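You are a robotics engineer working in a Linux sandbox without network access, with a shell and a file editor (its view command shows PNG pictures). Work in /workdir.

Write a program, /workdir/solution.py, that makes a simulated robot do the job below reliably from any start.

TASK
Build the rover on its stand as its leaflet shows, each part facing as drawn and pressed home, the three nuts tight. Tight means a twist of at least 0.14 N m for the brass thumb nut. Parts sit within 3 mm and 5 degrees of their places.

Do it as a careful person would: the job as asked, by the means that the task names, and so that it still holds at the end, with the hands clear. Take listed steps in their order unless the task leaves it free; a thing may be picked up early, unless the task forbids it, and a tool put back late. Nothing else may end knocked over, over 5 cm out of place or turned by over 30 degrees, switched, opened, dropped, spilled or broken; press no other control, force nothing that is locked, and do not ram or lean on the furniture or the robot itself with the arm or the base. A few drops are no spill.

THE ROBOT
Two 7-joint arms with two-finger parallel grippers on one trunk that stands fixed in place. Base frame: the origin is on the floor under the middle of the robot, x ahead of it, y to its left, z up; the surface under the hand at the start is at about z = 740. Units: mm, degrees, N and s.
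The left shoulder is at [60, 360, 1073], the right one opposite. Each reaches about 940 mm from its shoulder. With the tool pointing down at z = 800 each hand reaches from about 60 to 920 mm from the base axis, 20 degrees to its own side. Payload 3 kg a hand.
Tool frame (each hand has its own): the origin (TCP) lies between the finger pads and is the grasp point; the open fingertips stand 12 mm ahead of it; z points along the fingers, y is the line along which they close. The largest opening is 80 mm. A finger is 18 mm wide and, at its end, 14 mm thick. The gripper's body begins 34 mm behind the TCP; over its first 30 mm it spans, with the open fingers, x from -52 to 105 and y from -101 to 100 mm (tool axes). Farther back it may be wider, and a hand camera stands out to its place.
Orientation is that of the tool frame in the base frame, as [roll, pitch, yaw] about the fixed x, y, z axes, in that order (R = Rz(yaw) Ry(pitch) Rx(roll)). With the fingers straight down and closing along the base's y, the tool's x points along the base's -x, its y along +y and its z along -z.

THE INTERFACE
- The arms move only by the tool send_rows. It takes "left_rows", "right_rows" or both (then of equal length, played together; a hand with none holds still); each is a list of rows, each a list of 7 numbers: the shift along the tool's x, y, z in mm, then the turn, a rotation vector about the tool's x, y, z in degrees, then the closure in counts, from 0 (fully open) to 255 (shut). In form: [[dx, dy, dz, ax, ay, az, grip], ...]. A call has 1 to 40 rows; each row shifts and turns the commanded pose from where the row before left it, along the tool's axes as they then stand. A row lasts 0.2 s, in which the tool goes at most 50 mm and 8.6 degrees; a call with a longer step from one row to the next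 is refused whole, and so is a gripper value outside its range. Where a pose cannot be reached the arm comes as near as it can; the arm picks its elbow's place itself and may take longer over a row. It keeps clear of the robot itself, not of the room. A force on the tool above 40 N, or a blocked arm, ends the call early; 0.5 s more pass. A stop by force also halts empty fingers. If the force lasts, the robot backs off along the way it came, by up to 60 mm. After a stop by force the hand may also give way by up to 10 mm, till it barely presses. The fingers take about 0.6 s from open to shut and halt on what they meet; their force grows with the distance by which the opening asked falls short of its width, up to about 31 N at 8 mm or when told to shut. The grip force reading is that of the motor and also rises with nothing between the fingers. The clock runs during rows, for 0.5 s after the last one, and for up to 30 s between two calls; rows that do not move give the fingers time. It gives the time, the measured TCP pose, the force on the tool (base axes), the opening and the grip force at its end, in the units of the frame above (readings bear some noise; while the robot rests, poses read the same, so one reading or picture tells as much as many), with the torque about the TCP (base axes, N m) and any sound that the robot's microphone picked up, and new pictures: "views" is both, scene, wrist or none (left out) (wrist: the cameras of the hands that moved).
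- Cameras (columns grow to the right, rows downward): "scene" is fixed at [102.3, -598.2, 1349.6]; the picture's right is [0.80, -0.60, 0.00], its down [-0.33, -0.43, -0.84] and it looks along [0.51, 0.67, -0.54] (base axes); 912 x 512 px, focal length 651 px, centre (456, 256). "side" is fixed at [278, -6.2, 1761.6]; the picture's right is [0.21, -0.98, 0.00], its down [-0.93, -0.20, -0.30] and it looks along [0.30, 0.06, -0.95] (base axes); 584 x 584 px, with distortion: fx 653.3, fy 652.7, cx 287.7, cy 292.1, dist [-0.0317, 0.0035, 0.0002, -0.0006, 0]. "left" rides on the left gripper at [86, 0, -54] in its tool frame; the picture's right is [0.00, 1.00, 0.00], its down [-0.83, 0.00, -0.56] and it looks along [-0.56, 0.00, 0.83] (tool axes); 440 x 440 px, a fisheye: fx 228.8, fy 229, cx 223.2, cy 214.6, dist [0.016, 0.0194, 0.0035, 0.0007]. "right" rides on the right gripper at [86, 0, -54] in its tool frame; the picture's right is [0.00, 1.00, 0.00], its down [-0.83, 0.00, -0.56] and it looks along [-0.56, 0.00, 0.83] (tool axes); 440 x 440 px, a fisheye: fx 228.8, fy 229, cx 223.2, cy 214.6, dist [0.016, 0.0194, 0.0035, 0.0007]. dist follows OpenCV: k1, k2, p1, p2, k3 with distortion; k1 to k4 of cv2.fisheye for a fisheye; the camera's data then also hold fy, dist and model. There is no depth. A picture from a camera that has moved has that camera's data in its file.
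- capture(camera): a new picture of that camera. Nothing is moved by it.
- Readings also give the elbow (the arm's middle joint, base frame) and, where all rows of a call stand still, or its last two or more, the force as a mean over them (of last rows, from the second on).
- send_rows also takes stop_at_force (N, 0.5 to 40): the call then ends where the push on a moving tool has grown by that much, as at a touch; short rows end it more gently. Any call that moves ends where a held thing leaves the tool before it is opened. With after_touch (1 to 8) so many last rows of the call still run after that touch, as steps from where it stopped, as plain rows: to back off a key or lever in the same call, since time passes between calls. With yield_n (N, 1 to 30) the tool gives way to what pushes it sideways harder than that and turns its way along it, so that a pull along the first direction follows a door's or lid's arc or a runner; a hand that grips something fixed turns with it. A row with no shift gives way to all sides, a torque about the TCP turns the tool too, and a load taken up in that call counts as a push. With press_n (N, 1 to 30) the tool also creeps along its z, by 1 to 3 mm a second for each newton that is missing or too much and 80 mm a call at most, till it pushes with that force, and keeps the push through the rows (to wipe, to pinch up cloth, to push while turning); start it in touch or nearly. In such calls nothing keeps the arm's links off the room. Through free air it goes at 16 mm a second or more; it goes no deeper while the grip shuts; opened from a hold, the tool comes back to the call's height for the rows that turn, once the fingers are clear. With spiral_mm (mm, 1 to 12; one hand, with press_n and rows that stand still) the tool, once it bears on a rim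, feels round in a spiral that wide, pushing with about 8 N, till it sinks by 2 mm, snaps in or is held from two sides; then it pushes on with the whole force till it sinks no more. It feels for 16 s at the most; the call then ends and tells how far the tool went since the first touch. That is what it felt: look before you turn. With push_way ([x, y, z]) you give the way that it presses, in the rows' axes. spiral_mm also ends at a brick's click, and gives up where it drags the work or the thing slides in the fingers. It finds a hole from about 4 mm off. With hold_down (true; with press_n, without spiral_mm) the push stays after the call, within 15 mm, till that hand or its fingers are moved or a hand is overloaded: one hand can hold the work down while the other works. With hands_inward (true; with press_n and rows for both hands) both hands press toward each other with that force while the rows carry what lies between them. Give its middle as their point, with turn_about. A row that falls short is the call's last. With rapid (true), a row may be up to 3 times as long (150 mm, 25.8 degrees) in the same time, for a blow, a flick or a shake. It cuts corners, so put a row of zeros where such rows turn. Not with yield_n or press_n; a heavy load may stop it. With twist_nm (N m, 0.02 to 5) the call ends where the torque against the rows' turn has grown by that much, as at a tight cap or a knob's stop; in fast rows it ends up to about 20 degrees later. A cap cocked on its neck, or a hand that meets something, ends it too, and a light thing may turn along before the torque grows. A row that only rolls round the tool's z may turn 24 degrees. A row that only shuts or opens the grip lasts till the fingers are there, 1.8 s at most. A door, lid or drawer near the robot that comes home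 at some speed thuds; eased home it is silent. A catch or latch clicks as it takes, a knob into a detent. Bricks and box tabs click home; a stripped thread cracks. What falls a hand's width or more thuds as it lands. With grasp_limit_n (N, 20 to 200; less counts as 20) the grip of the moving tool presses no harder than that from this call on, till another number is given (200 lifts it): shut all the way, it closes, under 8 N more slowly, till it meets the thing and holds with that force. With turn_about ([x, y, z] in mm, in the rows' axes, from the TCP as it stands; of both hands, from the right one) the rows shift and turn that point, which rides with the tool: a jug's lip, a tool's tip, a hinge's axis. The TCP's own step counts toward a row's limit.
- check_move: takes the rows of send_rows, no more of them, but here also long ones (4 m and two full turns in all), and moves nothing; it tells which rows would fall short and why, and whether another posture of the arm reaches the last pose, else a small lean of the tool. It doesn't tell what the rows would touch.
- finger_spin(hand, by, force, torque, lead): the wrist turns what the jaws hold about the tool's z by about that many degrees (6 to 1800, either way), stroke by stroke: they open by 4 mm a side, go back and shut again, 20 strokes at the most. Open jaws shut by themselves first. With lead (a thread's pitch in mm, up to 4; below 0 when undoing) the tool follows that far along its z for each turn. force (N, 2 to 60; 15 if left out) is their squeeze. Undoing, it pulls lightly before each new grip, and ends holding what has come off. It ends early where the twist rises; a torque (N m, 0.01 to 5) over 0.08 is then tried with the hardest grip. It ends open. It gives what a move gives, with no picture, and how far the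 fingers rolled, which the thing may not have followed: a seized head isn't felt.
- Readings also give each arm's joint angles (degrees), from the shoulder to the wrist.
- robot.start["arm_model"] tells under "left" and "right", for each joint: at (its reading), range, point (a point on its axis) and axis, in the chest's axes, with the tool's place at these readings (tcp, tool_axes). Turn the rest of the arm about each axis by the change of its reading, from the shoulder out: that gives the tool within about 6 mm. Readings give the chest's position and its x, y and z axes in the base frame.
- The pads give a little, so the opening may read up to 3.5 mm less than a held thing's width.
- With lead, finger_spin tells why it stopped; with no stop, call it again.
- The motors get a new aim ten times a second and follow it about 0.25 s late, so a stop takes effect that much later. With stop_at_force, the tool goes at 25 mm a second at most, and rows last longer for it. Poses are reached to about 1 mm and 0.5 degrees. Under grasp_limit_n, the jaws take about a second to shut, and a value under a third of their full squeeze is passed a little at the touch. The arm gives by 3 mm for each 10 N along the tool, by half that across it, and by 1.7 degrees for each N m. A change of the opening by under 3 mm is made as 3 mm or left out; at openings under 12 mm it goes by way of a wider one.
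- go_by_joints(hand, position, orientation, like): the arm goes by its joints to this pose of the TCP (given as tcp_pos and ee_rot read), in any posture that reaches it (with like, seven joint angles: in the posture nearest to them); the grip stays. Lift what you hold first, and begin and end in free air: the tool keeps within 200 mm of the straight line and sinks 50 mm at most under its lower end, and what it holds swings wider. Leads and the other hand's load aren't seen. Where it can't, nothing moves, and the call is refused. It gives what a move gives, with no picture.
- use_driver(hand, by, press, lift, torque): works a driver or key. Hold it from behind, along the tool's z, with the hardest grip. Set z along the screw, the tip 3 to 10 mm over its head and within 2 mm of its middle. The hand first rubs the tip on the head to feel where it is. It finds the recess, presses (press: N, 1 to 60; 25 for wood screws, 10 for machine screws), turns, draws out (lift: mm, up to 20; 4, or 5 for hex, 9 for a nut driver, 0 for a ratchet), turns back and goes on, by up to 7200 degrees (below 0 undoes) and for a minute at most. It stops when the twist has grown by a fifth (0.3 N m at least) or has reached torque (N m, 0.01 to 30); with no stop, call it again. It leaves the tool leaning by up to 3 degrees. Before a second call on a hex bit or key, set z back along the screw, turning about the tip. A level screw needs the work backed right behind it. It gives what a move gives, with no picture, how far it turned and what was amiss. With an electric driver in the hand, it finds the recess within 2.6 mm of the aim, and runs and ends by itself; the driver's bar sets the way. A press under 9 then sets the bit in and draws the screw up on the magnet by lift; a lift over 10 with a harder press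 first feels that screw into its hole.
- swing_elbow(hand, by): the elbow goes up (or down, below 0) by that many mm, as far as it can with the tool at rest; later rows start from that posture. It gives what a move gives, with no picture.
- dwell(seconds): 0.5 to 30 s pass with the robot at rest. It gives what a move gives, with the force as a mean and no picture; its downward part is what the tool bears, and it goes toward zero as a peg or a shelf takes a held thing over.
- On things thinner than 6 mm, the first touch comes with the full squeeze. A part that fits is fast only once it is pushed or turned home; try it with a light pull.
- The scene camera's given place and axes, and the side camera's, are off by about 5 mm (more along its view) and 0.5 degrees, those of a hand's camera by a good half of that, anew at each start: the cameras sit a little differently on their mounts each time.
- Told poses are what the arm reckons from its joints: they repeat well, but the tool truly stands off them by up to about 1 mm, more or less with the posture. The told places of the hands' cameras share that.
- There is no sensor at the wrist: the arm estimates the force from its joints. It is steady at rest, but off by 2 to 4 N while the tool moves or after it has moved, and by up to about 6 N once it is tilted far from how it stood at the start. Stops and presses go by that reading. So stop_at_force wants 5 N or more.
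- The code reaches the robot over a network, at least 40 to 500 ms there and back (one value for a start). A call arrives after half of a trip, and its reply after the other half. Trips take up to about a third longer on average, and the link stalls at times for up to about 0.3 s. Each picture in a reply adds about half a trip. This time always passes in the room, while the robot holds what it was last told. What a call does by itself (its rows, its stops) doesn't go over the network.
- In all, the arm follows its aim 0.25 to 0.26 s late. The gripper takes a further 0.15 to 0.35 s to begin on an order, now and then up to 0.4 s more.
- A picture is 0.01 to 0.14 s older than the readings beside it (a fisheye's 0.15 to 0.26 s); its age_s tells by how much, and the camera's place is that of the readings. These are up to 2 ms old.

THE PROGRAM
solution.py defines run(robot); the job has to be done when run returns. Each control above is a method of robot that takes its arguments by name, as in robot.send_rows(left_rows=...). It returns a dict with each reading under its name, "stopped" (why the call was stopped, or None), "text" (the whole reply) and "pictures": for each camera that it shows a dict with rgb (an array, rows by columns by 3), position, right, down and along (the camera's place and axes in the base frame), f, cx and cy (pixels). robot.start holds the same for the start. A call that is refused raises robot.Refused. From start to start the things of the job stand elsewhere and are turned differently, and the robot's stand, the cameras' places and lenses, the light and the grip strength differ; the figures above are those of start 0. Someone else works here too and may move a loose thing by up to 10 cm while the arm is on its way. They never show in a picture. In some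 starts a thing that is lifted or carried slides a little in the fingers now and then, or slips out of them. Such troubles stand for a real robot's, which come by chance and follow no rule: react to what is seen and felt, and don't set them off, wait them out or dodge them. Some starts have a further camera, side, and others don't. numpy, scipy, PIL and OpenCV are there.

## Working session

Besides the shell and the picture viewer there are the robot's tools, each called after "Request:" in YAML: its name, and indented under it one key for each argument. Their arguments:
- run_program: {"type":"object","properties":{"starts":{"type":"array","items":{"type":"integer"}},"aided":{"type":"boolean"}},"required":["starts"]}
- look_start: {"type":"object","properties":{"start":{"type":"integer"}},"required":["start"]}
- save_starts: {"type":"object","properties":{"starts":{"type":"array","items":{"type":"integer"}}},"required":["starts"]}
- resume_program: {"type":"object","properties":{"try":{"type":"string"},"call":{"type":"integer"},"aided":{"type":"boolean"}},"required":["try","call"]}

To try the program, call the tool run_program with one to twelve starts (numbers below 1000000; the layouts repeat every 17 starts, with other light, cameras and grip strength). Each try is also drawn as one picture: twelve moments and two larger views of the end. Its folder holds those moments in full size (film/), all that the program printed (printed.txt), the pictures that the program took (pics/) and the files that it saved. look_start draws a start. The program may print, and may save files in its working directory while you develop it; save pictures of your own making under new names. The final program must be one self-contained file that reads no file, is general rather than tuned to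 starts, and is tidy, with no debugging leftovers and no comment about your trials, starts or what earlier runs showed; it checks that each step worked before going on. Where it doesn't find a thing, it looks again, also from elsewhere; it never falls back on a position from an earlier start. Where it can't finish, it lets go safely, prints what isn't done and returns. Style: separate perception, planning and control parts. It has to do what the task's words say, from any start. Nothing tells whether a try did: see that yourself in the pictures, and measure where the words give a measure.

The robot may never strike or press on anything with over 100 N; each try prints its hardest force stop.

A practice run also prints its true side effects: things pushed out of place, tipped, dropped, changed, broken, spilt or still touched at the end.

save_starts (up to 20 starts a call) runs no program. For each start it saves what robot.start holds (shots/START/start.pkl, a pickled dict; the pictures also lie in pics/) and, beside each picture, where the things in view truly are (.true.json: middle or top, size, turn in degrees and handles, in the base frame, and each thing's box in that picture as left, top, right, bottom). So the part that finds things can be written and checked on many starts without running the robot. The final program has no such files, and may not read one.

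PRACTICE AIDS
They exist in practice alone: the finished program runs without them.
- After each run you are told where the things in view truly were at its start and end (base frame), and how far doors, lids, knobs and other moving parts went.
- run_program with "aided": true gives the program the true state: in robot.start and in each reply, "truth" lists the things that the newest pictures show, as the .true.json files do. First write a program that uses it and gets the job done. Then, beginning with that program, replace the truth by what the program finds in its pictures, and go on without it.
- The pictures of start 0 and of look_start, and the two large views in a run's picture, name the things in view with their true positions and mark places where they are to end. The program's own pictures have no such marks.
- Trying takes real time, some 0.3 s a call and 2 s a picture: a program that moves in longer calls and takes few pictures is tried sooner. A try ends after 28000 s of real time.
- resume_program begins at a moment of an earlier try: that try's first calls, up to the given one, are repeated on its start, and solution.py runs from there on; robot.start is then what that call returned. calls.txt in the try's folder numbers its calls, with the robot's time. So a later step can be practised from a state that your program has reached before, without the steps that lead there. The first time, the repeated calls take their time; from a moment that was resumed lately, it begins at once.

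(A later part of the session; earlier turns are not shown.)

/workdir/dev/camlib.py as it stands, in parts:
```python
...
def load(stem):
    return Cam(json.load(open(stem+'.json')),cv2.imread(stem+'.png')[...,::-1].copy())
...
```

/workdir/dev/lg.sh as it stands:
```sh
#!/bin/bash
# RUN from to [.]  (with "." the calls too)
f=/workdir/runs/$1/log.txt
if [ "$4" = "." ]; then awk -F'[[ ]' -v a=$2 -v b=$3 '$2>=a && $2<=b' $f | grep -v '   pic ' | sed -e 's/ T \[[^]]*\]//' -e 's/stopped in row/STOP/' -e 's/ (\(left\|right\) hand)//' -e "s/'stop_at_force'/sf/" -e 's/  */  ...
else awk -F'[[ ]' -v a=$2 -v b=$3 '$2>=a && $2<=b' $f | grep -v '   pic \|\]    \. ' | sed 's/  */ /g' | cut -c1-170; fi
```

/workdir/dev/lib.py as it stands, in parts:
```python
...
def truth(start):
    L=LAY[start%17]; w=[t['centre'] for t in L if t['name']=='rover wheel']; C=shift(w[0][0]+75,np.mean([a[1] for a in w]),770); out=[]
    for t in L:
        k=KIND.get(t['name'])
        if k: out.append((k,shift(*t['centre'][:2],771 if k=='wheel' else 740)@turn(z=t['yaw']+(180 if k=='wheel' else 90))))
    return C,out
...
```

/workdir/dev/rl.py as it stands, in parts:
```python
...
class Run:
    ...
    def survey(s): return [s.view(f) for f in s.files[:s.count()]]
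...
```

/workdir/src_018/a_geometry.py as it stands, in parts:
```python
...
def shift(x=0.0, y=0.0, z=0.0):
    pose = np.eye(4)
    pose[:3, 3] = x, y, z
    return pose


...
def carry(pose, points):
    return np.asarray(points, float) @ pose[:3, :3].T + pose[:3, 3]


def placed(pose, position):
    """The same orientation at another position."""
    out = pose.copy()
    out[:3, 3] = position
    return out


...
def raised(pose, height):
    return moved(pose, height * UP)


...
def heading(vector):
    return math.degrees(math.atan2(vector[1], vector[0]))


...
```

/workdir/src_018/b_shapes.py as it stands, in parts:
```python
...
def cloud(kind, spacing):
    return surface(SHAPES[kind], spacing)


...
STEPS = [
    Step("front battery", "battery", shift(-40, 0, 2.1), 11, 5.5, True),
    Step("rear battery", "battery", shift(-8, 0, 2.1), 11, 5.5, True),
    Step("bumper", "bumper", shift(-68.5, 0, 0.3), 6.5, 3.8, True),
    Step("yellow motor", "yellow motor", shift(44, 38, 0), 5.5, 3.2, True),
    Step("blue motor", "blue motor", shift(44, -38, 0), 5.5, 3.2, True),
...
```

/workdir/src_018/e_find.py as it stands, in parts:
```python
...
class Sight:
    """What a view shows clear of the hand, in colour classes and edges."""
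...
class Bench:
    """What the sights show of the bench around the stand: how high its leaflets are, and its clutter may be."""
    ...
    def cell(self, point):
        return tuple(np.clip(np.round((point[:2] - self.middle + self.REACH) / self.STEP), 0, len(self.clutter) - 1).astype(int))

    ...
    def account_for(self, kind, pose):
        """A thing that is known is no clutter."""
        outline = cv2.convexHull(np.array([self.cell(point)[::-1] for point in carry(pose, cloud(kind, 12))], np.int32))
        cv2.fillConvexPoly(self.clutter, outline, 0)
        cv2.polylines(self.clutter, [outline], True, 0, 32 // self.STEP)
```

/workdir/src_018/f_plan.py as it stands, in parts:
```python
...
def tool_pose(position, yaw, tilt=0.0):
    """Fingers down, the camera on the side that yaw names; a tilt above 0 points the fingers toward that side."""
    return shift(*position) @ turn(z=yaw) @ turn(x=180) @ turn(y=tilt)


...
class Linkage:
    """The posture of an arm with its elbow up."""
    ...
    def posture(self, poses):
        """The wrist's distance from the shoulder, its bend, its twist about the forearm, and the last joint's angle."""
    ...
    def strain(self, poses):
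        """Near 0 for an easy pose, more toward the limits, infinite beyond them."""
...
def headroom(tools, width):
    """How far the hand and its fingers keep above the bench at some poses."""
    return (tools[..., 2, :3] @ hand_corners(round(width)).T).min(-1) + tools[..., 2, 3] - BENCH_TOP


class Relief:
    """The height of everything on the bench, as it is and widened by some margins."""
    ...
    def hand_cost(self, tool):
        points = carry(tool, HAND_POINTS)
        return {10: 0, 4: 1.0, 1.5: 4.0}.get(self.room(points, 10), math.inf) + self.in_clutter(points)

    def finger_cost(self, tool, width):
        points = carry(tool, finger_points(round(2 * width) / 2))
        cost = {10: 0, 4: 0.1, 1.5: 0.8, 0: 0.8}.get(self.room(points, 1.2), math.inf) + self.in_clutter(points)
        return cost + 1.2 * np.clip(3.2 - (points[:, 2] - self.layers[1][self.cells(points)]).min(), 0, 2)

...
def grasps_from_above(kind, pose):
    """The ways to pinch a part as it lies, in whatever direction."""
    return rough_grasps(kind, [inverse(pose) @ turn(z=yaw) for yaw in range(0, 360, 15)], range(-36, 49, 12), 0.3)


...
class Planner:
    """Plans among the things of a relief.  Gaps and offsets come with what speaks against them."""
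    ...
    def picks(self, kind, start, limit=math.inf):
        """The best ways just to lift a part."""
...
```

```bash
cd /workdir && cat src/b_shapes.py
```

```text
# ----------------------------------------------------------------------------
# The kit.  Shapes are lists of solids.  A part's frame has its origin in the
# middle of its underside and the axes of the rover: x to the rear, z up.
# ----------------------------------------------------------------------------

# Colours as multiples of the colour of the bench.
COLOURS = dict(
    bench=(1, 1, 1), vague=(1, 1, 1), plate=(1.15, .98, 1.08), tab=(1.35, 1.12, 1.2), black=(.33, .28, .32),
    white=(1.5, 1.28, 1.36), yellow=(1.62, 1.14, .35), blue=(.48, .68, 1.28), red=(1.15, .33, .31), orange=(1.65, .75, .33),
    green=(.62, 1.02, .56), board=(.33, .65, .49), teal=(.27, .65, .72), purple=(.72, .42, .87), brass=(1.25, .85, .32),
    steel=(1.08, .94, 1), finger=(1.1, .98, 1.1), hole=(.36, .32, .32))
MATERIALS = list(COLOURS)
VAGUE = MATERIALS.index("vague")


class Solid:
    """A box, or a cylinder along its own z."""

    def __init__(self, material, pose, half, round_=False):
        self.material, self.pose, self.half, self.round = MATERIALS.index(material), pose, np.array(half, float), round_


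def about(middle, size):
    return middle - size / 2, middle + size / 2


def box(material, x, y, z):
    low, high = np.sort([x, y, z]).T
    return Solid(material, shift(*(low + high) / 2), (high - low) / 2)


def rod(material, radius, x, y, z):
    """A cylinder along that one of x, y, z which is given as a span."""
    axis = [isinstance(value, tuple) for value in (x, y, z)].index(True)
    pose = shift(np.mean(x), np.mean(y), np.mean(z)) @ (turn(y=90), turn(x=90), turn())[axis]
    return Solid(material, pose, (radius, radius, np.ptp((x, y, z)[axis]) / 2), True)


def socket(material, x, y, inner, wall, z):
    return ([box(material, about(x + s * (inner[0] + wall) / 2, wall), about(y, inner[1] + 2 * wall), z) for s in (-1, 1)]
            + [box(material, about(x, inner[0]), about(y + s * (inner[1] + wall) / 2, wall), z) for s in (-1, 1)])


def slab(material, x, y, z):
    """A plate whose rounded corners are left out of any comparison."""
    return [box(material, x, y, z)] + [rod("vague", 2.5, a, b, (z[0], z[1] + 0.1))
                                       for a in (x[0] + 1, x[1] - 1) for b in (y[0] + 1, y[1] - 1)]


STUDS = ((58, 0), (-24, 41), (-24, -41))
STUD_TOP = 37.8
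BENCH_TOP = 740.0
CHASSIS_HEIGHT = 30.0
CRADLE_HEIGHT = 31.0


def chassis_shape():
    shape = slab("plate", (-80, 80), (-51, 51), (-3, 0)) + socket("black", -69, 0, (10.7, 22.8), 2.6, (0, 6.2))
    for x in (-40, -8):
        shape += [box("black", about(x, 20.7), about(0, 52.7), (0, 2.1)), box("white", about(x + 1, 3), about(12, 6), (0, 2.3)),
                  box("white", about(x, 8), about(-12, 2), (0, 2.3)), box("white", about(x, 2), about(-12, 8), (0, 2.3))]
        for s, colour in ((1, "black"), (-1, "red")):
            shape.append(box(colour, about(x, 13.7), about(s * 27.3, 3.2), (0, 12.7)))
            shape += [box("black", about(x + t * 9, 2.9), about(s * 17.5, 6.7), (0, 9.2)) for t in (-1, 1)]
    for s, colour in ((1, "yellow"), (-1, "blue")):
        shape += socket(colour, 44, s * 38, (64.3, 19.4), 3.4, (0, 5.2))
    return shape + [rod("steel", 2.7, x, y, (0, STUD_TOP)) for x, y in STUDS]


def stand_shape():
    """The stand has the frame of a chassis that sits in the middle of it."""
    shape = [box("tab", about(82.5, 4.6), about(0, 40), (-25, 2.6)), box("tab", (-100, 100), about(0, 111.4), (-28, -25))]
    for s in (-1, 1):
        shape.append(box("tab", about(-82.5, 4.6), about(s * 32, 24), (-25, 2.6)))
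        shape += [box("tab", about(x, 20), about(s * 53.8, 4.6), (-25, 2.6)) for x in (-55, 15)]
    return shape


def battery_shape():
    return [rod("green", 7, 0, (-10.8, 25), 7), rod("red", 7, 0, (-23.8, -10.8), 7),
            rod("steel", 2.3, 0, (-25, -23.8), 7), rod("steel", 5, 0, (25, 25.2), 7)]


def motor_shape(colour, side):
    can = rod("steel", 1, (-28.5, -12), 0, 11)
    can.half[:2] = 9.5, 8.5
    return [box(colour, (-4, 32), about(0, 19), (0, 22)), box(colour, (-12, -4), about(0, 18.5), (0, 20)), can,
            box("black", (-32, -28.5), about(0, 15), about(11, 20)),
            rod("tab", 3.6, 20.2, (side * 9, side * 16.3), 12), rod("tab", 2.3, 20.2, (side * 16.3, side * 27.5), 12)]


def bumper_shape():
    return [box("orange", about(0, 13.6), about(0, 55.6), (7.6, 17)), box("black", about(0, 10), about(0, 22), (0, 7.6)),
            box("orange", (-13.9, -11.4), about(0, 75.3), (8.5, 16.8))] + [
                rod("steel", 2.3, (-11.4, -6.8), y, 12.3) for y in (-20, 20)]


def sleeve_shape():
    return [rod("white", 7.1, 0, 0, (0, 28)), rod("hole", 3.2, 0, 0, (-0.1, 28.1))]


def deck_shape():
    shape = slab("board", (-56, 56), (-50, 50), (0, 2.2)) + socket("teal", -44, 0, (10, 22.1), 3.3, (2.2, 8.5))
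    shape += socket("red", 12, 33, (22.1, 10), 3.3, (2.2, 8.5)) + socket("purple", 12, -33, (22.1, 10), 3.3, (2.2, 8.5))
    shape += [box("black", about(-3.8, 20), about(0, 20), (2.2, 20.3)), box("black", about(20, 12), about(0, 12), (2.2, 3.7))]
    return shape + [rod("plate", 3.4, x - 16, y, (-0.05, 2.25)) for x, y in STUDS]


def nut_shape():
    return [rod("brass", 10.8, 0, 0, (5.3, 15.5)), rod("brass", 6.9, 0, 0, (0, 5.3))]


def module_shape(colour, can, post):
    return [box(colour, about(0, 33.7), about(0, 21.8), (7.4, 10)), box("black", about(0, 22), about(0, 10), (0, 7.4)),
            box("steel", about(can[0], can[1]), about(0, can[2]), (10, can[3])), rod("black", post[1], post[0], 0, (10, post[2]))]


def sensor_shape():
    shape = [box("teal", (4.4, 7), about(0, 43.4), (7.6, 28)), box("black", about(1.4, 10), about(0, 22), (0, 7.6))]
    for y in (-13.1, 13.1):
        shape += [rod("steel", 7.8, (-6.4, 4.4), y, 18.3), rod("hole", 6.5, (-6.5, -6.4), y, 18.3)]
    return shape


def wheel_shape():
    """The wheel's origin is its centre; the hub faces -y."""
    return [rod("black", 27.8, 0, about(0, 17.6), 0), rod("white", 20.8, 0, about(0, 18), 0),
            rod("orange", 7, 0, (-9.8, 0), 0), rod("hole", 1.2, 0, (0, 9.1), 0)]


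def cradle_shape():
    """The cradle has the frame of the wheel that stands in it."""
    return [box("plate", (-36, 36), (-14, 14), (-31, -28))] + [
        box("plate", (s * 15, s * 24), (-14, 14), (-28, -21)) for s in (-1, 1)]


def finger_shape(width):
    shape = []
    for s in (-1, 1):
        near, pad, back = s * width / 2, s * (width / 2 + 8.5), s * (width / 2 + 14)
        shape += [box("black", (-9, 9), (near, pad), (-6, 12)), box("finger", (-9, 9), (pad, back), (-6, 12)),
                  Solid("finger", shift(0, near + s * 16, -13) @ turn(x=s * 30), (10, 3.5, 10)),
                  box("finger", (-10.5, 10.5), (near + s * 13, near + s * 25), (-36, -22))]
    return shape


HAND = [box("finger", (-16, 16), (-95, 95), (-38, -34)), box("finger", (-19.5, 19.5), (-100, 100), (-58, -38)),
        box("finger", (-26, 26), (-104, 104), (-110, -58)), box("black", (-52, 26), (-18, 18), (-85, -47)),
        box("black", (68, 105), (-15, 15), (-74, -37)), box("black", (28, 86), (-10, 10), (-100, -58)),
        box("finger", (-55, 55), (-55, 55), (-260, -100))]
SHAPES = {
    "chassis": chassis_shape(), "stand": stand_shape(), "battery": battery_shape(), "bumper": bumper_shape(), "sleeve": sleeve_shape(),
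    "yellow motor": motor_shape("yellow", 1), "blue motor": motor_shape("blue", -1), "deck": deck_shape(),
    "nut": nut_shape(), "sensor": sensor_shape(), "wheel": wheel_shape(), "cradle": cradle_shape(),
    "cradled wheel": wheel_shape() + cradle_shape(),
    "radio": module_shape("purple", (-3.5, 16.6, 17.6, 18), (12, 2.1, 39.5)),
    "driver": module_shape("red", (-4.5, 15, 18, 20.2), (10.5, 4.3, 20.2))}
ROUND = {"battery": 1, "wheel": 1, "sleeve": 2, "nut": 2}


def stands_on_end(kind, pose):
    """Whether a part looks the same when it is turned about the upright."""
    return kind in ROUND and abs(pose[2, ROUND[kind]]) > 0.99


def surface(shape, spacing):
    """Points all over a shape."""
    clouds = []
    for solid in shape:
        if solid.material != VAGUE:
            axes = [np.linspace(-1, 1, int(2 * half / spacing) + 2) for half in solid.half]
            points = np.vstack([np.stack(np.meshgrid(*axes[:k], (-1, 1), *axes[k + 1:]), -1).reshape(-1, 3) for k in range(3)])
            if solid.round:
                points[:, :2] *= (np.abs(points[:, :2]).max(1) / (np.hypot(points[:, 0], points[:, 1]) + 1e-9))[:, None]
            clouds.append(carry(solid.pose, points * solid.half))
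    return np.vstack(clouds).astype(np.float32)


@functools.lru_cache(maxsize=None)
def cloud(kind, spacing):
    return surface(SHAPES[kind], spacing)


@functools.lru_cache(maxsize=None)
def centre_of_mass(kind):
    solids = [solid for solid in SHAPES[kind] if solid.material != VAGUE]
    return np.average([solid.pose[:3, 3] for solid in solids], 0, [solid.half.prod() for solid in solids])


@functools.lru_cache(maxsize=None)
def hull(kind):
    return ConvexHull(cloud(kind, 1.5) - centre_of_mass(kind))


def poise(kind, pose):
    """How high a part's centre of mass lies above its lowest point."""
    return -(hull(kind).points[hull(kind).vertices] @ pose[2, :3]).min()


def grounded(kind, pose):
    """A part's pose, raised or lowered till it touches the bench."""
    return raised(pose, BENCH_TOP + poise(kind, pose) - carry(pose, centre_of_mass(kind))[2])


def leaning(kind, pose):
    """The angle by which a part is off the upright."""
    return abs(angle_between(pose[:3, 1], UP) - 90) if ROUND.get(kind) == 1 else angle_between(pose[:3, 2], UP)


def has_fallen(kind, pose):
    return leaning(kind, pose) > 8 or abs(carry(pose, centre_of_mass(kind))[2] - BENCH_TOP - poise(kind, np.eye(4))) > 4


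@functools.lru_cache(maxsize=None)
def rests(kind):
    """The different poses in which a part can lie on the bench, the upright one first."""
    def look(pose):
        if kind not in ROUND:
            return pose[2, :3]
        return abs(pose[2, 2]) if kind == "sleeve" else pose[2, ROUND[kind]]

    tips = [turn(z=yaw) @ turn(x=5) @ turn(z=-yaw) for yaw in range(0, 360, 30)]
    faces = [turn(*Rotation.align_vectors(-UP, face[:3])[0].as_rotvec(degrees=True)) for face in hull(kind).equations]
    found = [np.eye(4)]
    for pose in sorted(faces, key=lambda pose: poise(kind, pose)):
        if all(length(look(pose) - look(other)) > 0.2 for other in found):
            if min(poise(kind, tip @ pose) for tip in tips) > poise(kind, pose) - 0.1:
                found.append(pose)
    return [grounded(kind, pose) for pose in found]


@functools.lru_cache(maxsize=None)
def lean_at_rest(kind, up):
    """How far off the upright a part ends when it is let go on the bench; up is the upright in its frame till then."""
    up, corners = unit(np.array(up)), hull(kind).points[hull(kind).vertices]
    ways = unit(np.array([way for way in itertools.product(range(-2, 3), repeat=3) if any(way)], float))
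    while True:
        ups = np.vstack([up, unit(up + 0.035 * unit(across(ways, up)))])
        best = ((corners @ ups.T).min(0) + 0.003 * np.eye(len(ups))[0]).argmax()
        if not best:
            return abs(angle_between(up, np.eye(3)[1]) - 90) if ROUND.get(kind) == 1 else angle_between(up, UP)
        up = ups[best]


class Step:
    """One part of the leaflet: its seat in the chassis's frame, and the way that it goes in.

    It can first touch at the distance entry from its seat; nearer than inside it has found its socket."""

    def __init__(self, name, kind, seat, entry, inside, snaps=False, way=(0, 0, -1)):
        self.name, self.kind, self.seat, self.entry, self.inside = name, kind, seat, entry, inside
        self.snaps, self.lies_loose, self.way = snaps, not snaps and kind != "nut", np.array(way, float)


STUD_NAMES = "rear", "left", "right"
STEPS = [
    Step("front battery", "battery", shift(-40, 0, 2.1), 11, 5.5, True),
    Step("rear battery", "battery", shift(-8, 0, 2.1), 11, 5.5, True),
    Step("bumper", "bumper", shift(-68.5, 0, 0.3), 6.5, 3.8, True),
    Step("yellow motor", "yellow motor", shift(44, 38, 0), 5.5, 3.2, True),
    Step("blue motor", "blue motor", shift(44, -38, 0), 5.5, 3.2, True),
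    *(Step(name + " sleeve", "sleeve", shift(*stud), STUD_TOP, 1.5) for name, stud in zip(STUD_NAMES, STUDS)),
    Step("deck", "deck", shift(16, 0, 28), 10, 2.2),
    *(Step(name + " nut", "nut", shift(*stud, 30.2), 8, 8) for name, stud in zip(STUD_NAMES, STUDS)),
    Step("sensor", "sensor", shift(-29.4, 0, 30.6), 6.5, 3.8, True),
    Step("driver module", "driver", shift(28, 33, 30.6), 6.5, 3.8, True),
    Step("radio module", "radio", shift(28, -33, 30.6), 6.5, 3.8, True),
    Step("left wheel", "wheel", shift(64, 62.5, 11.5) @ turn(z=180), 12, 6, True, (0, -1, 0)),
    Step("right wheel", "wheel", shift(64, -62.5, 11.5), 12, 6, True, (0, 1, 0))]

# Where the fingers may hold each part: the middle of the pinch, the yaw of the tool, the width between the fingers,
# and how far the fingertips may reach past the middle, best first.
PINCHES = {
    "battery": [((0, 0, 7), 90, 14, (3.5, 2.3, 1.2))],
    "bumper": [((1.5, 0, 12.3), 0, 55.6, (5, 3)), ((-3.55, 0, 12.3), 90, 20.7, (5, 3))],
    "yellow motor": [((2, 0, 14), 0, 19, (6, 3.5))],
    "blue motor": [((2, 0, 14), 0, 19, (6, 3.5))],
    "sleeve": [((0, 0, 20), 0, 14.2, (6, 3))],
    "deck": [((-3.8, 0, 14), 90, 20, (5.5, 3.5)), ((-3.8, 0, 14), 0, 20, (4, 2))],
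    "nut": [((0, 0, 10.4), 0, 21.6, (2.8, 1.5, 0))],
    "sensor": [((0.3, 0, 19), 90, 13.4, (5.5, 3)), ((5.7, 0, 23), 0, 43.4, (4, 2))],
    **dict.fromkeys(("driver", "radio"), [((x, 0, 8.7), yaw, width, (4.5, 2.5))
                                          for x, yaw, width in ((0, 90, 33.7), (3.5, 0, 21.8), (7, 0, 21.8))]),
    "wheel": [((0, -2, 0), 90, 55.6, (6.5, 4)), ((0, -5, 0), 90, 55.6, (5, 2.5))]}
```

```bash
cd /workdir && cat > dev/t_corner.py <<'EOF'
exec(open('/workdir/dev/rl.py').read())
r=Run('018_start175'); S=[Sight(v) for v in r.survey()]
B=Bench(S,r.stand[:3,3]); C=r.chassis
start=pickle.load(open('/workdir/shots/2/start.pkl','rb')); LK={s:Linkage(start,s) for s in('left','right')}
Ct,T=truth(175); fixed=[('chassis',C),('stand',r.stand)]+[('cradle',p) for k,p in T if k=='wheel']
for k,p in fixed+T+[('bumper',shift(0,0,740))]: B.account_for(k,p)
fixed+=[(s.kind,C@s.seat) for s in STEPS[:12]]+[(k,p) for k,p in T if k in('wheel','driver','radio')]
rec=[x for x in r.R if x['call']==818][0]; p=rec['scene'][0][1]
pickle.dump((B,fixed,p,LK),open('/tmp/c175.pkl','wb'))
pts=carry(p,cloud('sensor',1.5)); print(pts.min(0),pts.max(0))
print([ (x,float(B.leaflets[B.cell(np.array([x,28,740]))]),float(B.cores[B.cell(np.array([x,28,740]))])) for x in range(870,910,4)])
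P=Planner(LK,Relief(B,fixed+[('sensor',p)]))
print(len(P.picks('sensor',p)))
EOF
python3 dev/t_corner.py
```

```text
[864.57   5.31 740.  ] [895.51  50.43 753.5 ]
[(870, 0.0, 0.0), (874, 0.0, 0.0), (878, 0.0, 0.0), (882, 0.0, 0.0), (886, 0.0, 0.0), (890, 0.0, 0.0), (894, 0.0, 0.0), (898, 9.199999809265137, 9.199999809265137), (902, 18.399999618530273, 18.399999618530273), (906, 27.600000381469727, 27.600000381469727)]
0
```

```bash
cd /workdir && cat > dev/t_corner2.py <<'EOF'
exec(open('/workdir/dev/rl.py').read())
B,fixed,p,LK=pickle.load(open('/tmp/c175.pkl','rb'))
P=Planner(LK,Relief(B,fixed+[('sensor',p)]))
# which tool poses are feasible at all near that place
for x in (860,870,880):
    for side in LK:
        out=[]
        for yaw in range(0,360,15):
            for tilt in range(-60,61,6):
                t=placed(tool_pose((0,0,0),yaw,tilt),(x,28,748))@shift(z=-8)
                s=LK[side].strain(np.array([t,raised(t,60)])).max()
                if s<math.inf and headroom(t,60)>0.3:
                    h=P.relief.hand_cost(t); f=P.relief.finger_cost(t,58)
                    if h<math.inf: out.append((round(float(s),1),yaw,tilt,h,round(float(f),1),LK[side].posture(t)[0].round()))
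        print(x,side,sorted(out)[:6])
print([(round(heading((p@g.pose)[:3,0])),g.tilt,round(g.width),(p@g.pose)[:3,3].round()) for g in grasps_from_above('sensor',p) if g.tilt>=24][:30])
EOF
python3 dev/t_corner2.py
```

```text
860 left []
860 right []
870 left []
870 right []
880 left []
880 right []
[(90, 24, 30, array([879.,  30., 754.])), (-90, 48, 30, array([880.,  31., 751.])), (-90, 36, 30, array([879.,  31., 752.])), (180, 24, 45, array([879.,  28., 754.])), (-90, 24, 29, array([879.,  34., 750.])), (0, 24, 45, array([879.,  28., 752.])), (90, 36, 30, array([880.,  29., 755.])), (180, 24, 45, array([888.,  28., 750.])), (-90, 36, 29, array([879.,  35., 749.])), (0, 36, 45, array([878.,  28., 752.])), (0, 24, 45, array([884.,  28., 754.])), (180, 24, 45, array([883.,  28., 752.])), (90, 24, 30, array([879.,  29., 757.])), (180, 36, 45, array([888.,  28., 749.])), (-90, 24, 30, array([879.,  30., 752.])), (0, 36, 45, array([882.,  28., 755.])), (180, 36, 45, array([884.,  28., 752.])), (180, 36, 45, array([880.,  28., 755.])), (0, 48, 45, array([877.,  28., 751.])), (-180, 48, 45, array([885.,  28., 751.])), (-180, 48, 45, array([881.,  28., 755.])), (0, 48, 45, array([881.,  28., 755.])), (-90, 48, 30, array([880.,  28., 755.])), (-180, 48, 45, array([888.,  28., 747.])), (-90, 48, 30, array([879.,  34., 753.])), (-90, 36, 30, array([879.,  32., 754.])), (180, 24, 45, array([880.,  28., 757.])), (-90, 48, 29, array([879.,  35., 747.])), (-90, 24, 29, array([879.,  35., 753.])), (-90, 36, 31, array([880.,  27., 755.]))]
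```

```bash
cd /workdir && cat dev/ed.py; grep -H "discover" runs/01[4-8]*/log.txt | grep -v "pic\|start181" | awk '{k=$4; s=$5; if (s=="motor") s=$6; if (s+0<0.88) print $1,$2,k,s,$NF}' | sed 's/runs.//; s/.log.txt//' | awk '{printf "%s %s %s %s; ", $1,$3,$4,$5}' | fold -w 220; echo; grep -h "discover" runs/01[4-8]*/log.txt | grep -v pic | wc -l
```

```text
def sub(f,a,b,n=1):
    f='/workdir/src/'+f; s=open(f).read(); assert s.count(a)>=1,(f,a); assert n==0 or s.count(a)==1,('many',f,a); open(f,'w').write(s.replace(a,b))
def between(f,a,b,new):
    """replace from the start of a up to the start of b"""
    f='/workdir/src/'+f; s=open(f).read(); i=s.index(a); j=s.index(b,i) if b else len(s); open(f,'w').write(s[:i]+new+s[j:])
014_start144:[595 sleeve 0.61 True; 014_start144:[657 sleeve 0.59 True; 014_start144:[718 sleeve 0.60 True; 014_start144:[781 sleeve 0.59 True; 014_start144:[842 sleeve 0.61 True; 014_start144:[904 sleeve 0.58 True; 014_
start144:[966 sleeve 0.58 True; 014_start144:[1026 sleeve 0.60 True; 014_start144:[1091 sleeve 0.59 True; 014_start144:[1151 sleeve 0.57 True; 014_start144:[1213 sleeve 0.61 True; 014_start144:[1276 sleeve 0.57 True; 014
_start144:[1338 sleeve 0.58 True; 014_start144:[1398 sleeve 0.58 True; 014_start144:[1459 sleeve 0.56 True; 014_start144:[1523 sleeve 0.58 True; 014_start144:[1594 sleeve 0.59 True; 014_start148:[1209 driver 0.85 True; 0
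14_start150:[1028 driver 0.40 True; 014_start150:[1089 driver 0.00 True; 014_start150:[1151 driver 0.00 True; 014_start150:[1220 driver 0.00 True; 014_start150:[1284 driver 0.00 True; 014_start150:[1349 driver 0.00 True;
 014_start150:[1410 driver 0.35 True; 014_start150:[1483 driver 0.00 True; 014_start150:[1544 driver 0.00 True; 014_start150:[1593 driver 0.38 True; 014_start150:[1652 driver 0.00 True; 014_start150:[1701 driver 0.32 Tru
e; 014_start150:[1747 driver 0.33 True; 014_start150:[1807 driver 0.00 True; 014_start150:[1875 driver 0.00 True; 016_start162:[406 deck 0.34 True; 016_start162:[477 deck 0.38 True; 016_start162:[543 deck 0.43 True; 016_
start162:[612 deck 0.40 True; 016_start162:[677 deck 0.38 True; 016_start162:[739 deck 0.37 True; 016_start162:[801 deck 0.36 True; 016_start162:[867 deck 0.36 True; 016_start162:[932 deck 0.33 True; 016_start162:[1002 d
eck 0.38 True; 016_start162:[1069 deck 0.40 True; 016_start162:[1133 deck 0.37 True; 016_start162:[1195 deck 0.38 True; 016_start162:[1257 deck 0.37 True; 016_start162:[1315 deck 0.40 True; 016_start162:[1375 deck 0.42 T
rue; 016_start162:[1441 deck 0.47 True; 016_start165:[85 sensor 0.87 False; 017_start179:[697 deck 0.69 False; 018_start184:[1123 driver 0.87 True; 018_start186:[766 sensor 0.87 False; 018_start196:[462 deck 0.00 False; 
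018_start196:[536 deck 0.87 False; 
334
```

```bash
cd /workdir && dev/lg.sh 018_start196 440 600 | cut -c1-150; echo; dev/lg.sh 018_start184 985 1180 | cut -c1-150
```

```text
[440 t=723] confirm deck 0.87 [-0.5 0.1 0. ]
[448 t=735] DROP deck [705.3 67.9 823.9]
[451 t=740] SETBACK the part slipped out of the fingers
[462 t=758] discover deck 0.00 [698.6 67.9 743.6] up [0.0, 0.0, 1.0] yaw 0.00 fallen False
[518 t=826] search deck 0 0 1 0.81 [645. 133.5 743.7] up [0.0, 0.0, 1.0]
[518 t=826] search deck 0 5 1 0.78 [645.3 132.8 747.3] up [0.04, 0.0, 1.0]
[536 t=857] hunch deck 0.75 [645.7 133. 743.7]
[536 t=857] search deck 0 0 1 0.75 [645.9 133. 743.7] up [0.0, 0.0, 1.0]
[536 t=857] search deck 0 5 1 0.87 [645.6 133. 747.1] up [0.05, 0.0, 1.0]
[536 t=857] discover deck 0.87 [645.6 133. 747.1] up [0.05, 0.0, 1.0] yaw -14.09 fallen False
[540 t=869] take deck [647.3 132.6 743.6] right cost 2.0 tilt 18 rough False width 20.0 pick 0.1 open 36 place 0.4 [ 652. 37. 30. -101.] [ 692. 42. 13
[545 t=878] confirm deck 0.74 [ 0.1 -0.4 0. ]
[549 t=884] confirm deck 0.80 [-0.2 -0.1 -0. ]
[558 t=895] slide [0. 0. 0.] score 0.7291958 width 19.50 19.50
[564 t=904] felt deck 1.39
[568 t=909] seat deck 0.71 [-0.4 0.4 0.3] rover [ 0.5 -0.3 -0. -0. 0. -0. ]
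[568 t=909] DONE deck True
[568 t=909] ===== rear nut
[572 t=920] take nut [738.9 126.8 740. ] left cost 4.3 tilt -24 rough False width 21.6 pick 1.2 open 38 place 1.0 [ 640. 48. 33. -111.] [689. 34. 17. 
[578 t=928] confirm nut 1.11 [ 0.4 -0. 0. ]
[582 t=933] confirm nut 0.92 [ 0.1 -1.1 0. ]
[592 t=946] slide [0. 0. 0.] score 0.5343726 width 20.40 20.40
[599 t=956] felt rear nut 7.00

[986 t=1563] take driver [683.7 53. 740. ] left cost 4.2 tilt 6 rough True width 40.1 pick 0.0 open 56 place 0.1 [635. 48. 4. -30.] [565. 39. 2. 12.]
[990 t=1568] confirm driver 0.00 [-0.9 9.8 -1.4]
[990 t=1568] SETBACK the part isn't where it was
[1002 t=1585] search driver 0 0 2 1.12 [678.7 131.5 749.5] up [-0.0, -0.0, -1.0]
[1002 t=1585] discover driver 1.12 [678.7 131.5 749.5] up [-0.0, -0.0, -1.0] yaw 57.59 fallen True
[1002 t=1585] take driver [679. 132. 760.2] left cost 34.6 tilt -132 rough True width 21.8 pick 0.2 open 38 place 0.3 [650. 74. 45. 42.] [ 674. 75. 8.
[1006 t=1604] confirm driver 1.14 [ 0.1 -0.5 -0.2]
[1010 t=1609] confirm driver 0.89 [ 0.3 -0.1 -0.4]
[1039 t=1662] search driver 0 0 4 0.83 [ 497.9 -135.5 754.3] up [0.9, -0.0, -0.43]
[1039 t=1662] search driver 0 0 1 0.00 [630.8 -14.6 750.7] up [0.0, 0.0, 1.0]
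[1039 t=1662] search driver 0 5 4 0.88 [ 497.1 -135. 753.7] up [0.94, 0.0, -0.35]
[1039 t=1662] search driver 0 5 1 -0.10 [632.5 -18.3 750.4] up [0.02, 0.01, 1.0]
[1039 t=1662] search driver 34 5 17 0.36 [ 616.7 -106.5 788.4] up [-0.98, -0.06, -0.19]
[1039 t=1662] search driver 34 5 2 0.44 [594.4 -54.8 779.1] up [0.39, 0.84, -0.37]
[1039 t=1662] search driver 48 5 8 0.36 [ 622.1 -109.9 798.9] up [-0.95, 0.18, -0.25]
[1039 t=1662] search driver 48 5 3 0.38 [586.6 -58.5 791.8] up [0.3, 0.89, -0.33]
[1039 t=1662] search driver 62 5 15 0.35 [ 613.3 -111.9 806.9] up [0.64, 0.2, 0.74]
[1039 t=1662] search driver 62 5 4 0.27 [573.9 -66.3 804.2] up [0.15, 0.87, 0.47]
[1058 t=1722] hunch driver 0.97 [ 497.1 -134.9 755.7]
[1058 t=1722] discover driver 0.92 [ 497.1 -134.9 755.7] up [0.94, 0.0, -0.35] yaw 158.19 fallen True
[1062 t=1736] take driver [ 506.2 -138.7 760. ] left cost 14.8 tilt 96 rough True width 21.8 pick 2.2 open 38 place 1.0 [543. 16. 24. 45.] [597. 82. 3
[1067 t=1744] confirm driver 0.81 [-0. -0.1 1. ]
[1071 t=1750] confirm driver 0.42 [-0.1 0.4 -0.3]
[1072 t=1752] SETBACK the part isn't between the fingers
[1072 t=1752] take driver [ 506.6 -139. 760.2] left cost 17.1 tilt 96 rough True width 21.8 pick 4.5 open 72 place 1.0 [533. 13. 25. 42.] [597. 82. 35
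[1075 t=1760] confirm driver 0.85 [ 0. -0.3 -0. ]
[1079 t=1766] confirm driver 0.65 [-0.1 0.6 -0.7]
[1105 t=1805] search driver 0 0 8 0.83 [508.2 71.1 754.8] up [0.78, -0.0, 0.62]
[1105 t=1805] search driver 0 0 4 0.45 [ 606.3 -110.5 757.6] up [-0.93, -0.15, -0.35]
[1105 t=1805] search driver 0 5 8 0.77 [508.4 63. 751.8] up [-0.92, 0.01, -0.4]
[1105 t=1805] search driver 0 5 4 0.64 [ 603.5 -109.4 755.4] up [-0.98, 0.03, -0.21]
[1105 t=1805] search driver 34 5 9 0.30 [614.3 -42.3 788.1] up [-0.59, -0.23, -0.77]
[1105 t=1805] search driver 34 5 5 0.29 [624. -98.8 781. ] up [-0.25, 0.18, 0.95]
[1105 t=1805] search driver 48 5 7 0.37 [ 633. -100.2 792.9] up [-0.17, -0.66, 0.73]
[1105 t=1805] search driver 48 5 9 0.36 [601.9 -27.3 802.2] up [-0.75, 0.37, -0.56]
[1105 t=1805] search driver 62 5 8 0.27 [620.3 -86.7 806.8] up [-0.2, -0.5, 0.84]
[1105 t=1805] search driver 62 5 9 0.35 [595.4 -11.5 810.5] up [-0.9, 0.17, -0.4]
[1123 t=1869] hunch driver 0.89 [508.2 70.9 755.1]
[1123 t=1869] search driver 0 0 3 0.87 [508.3 70.6 754.8] up [0.78, -0.0, 0.62]
[1123 t=1869] search driver 0 5 3 0.84 [508.2 70.9 755.1] up [0.76, -0.01, 0.64]
[1123 t=1869] discover driver 0.87 [508.3 70.6 754.8] up [0.78, -0.0, 0.62] yaw -90.51 fallen True
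[1176 t=1939] check stock wheel 1.01 0.18
[1176 t=1939] check stock wheel 1.01 0.18
[1176 t=1939] check stock radio 0.91 1.20
[1176 t=1939] check stock driver 0.87 0.23
[1180 t=1949] take driver [508.2 61.8 748.6] left cost 4.6 tilt 78 rough True width 21.8 pick 0.1 open 38 place 0.0 [517. 49. 28. -31.] [591. 78. 34. 
```

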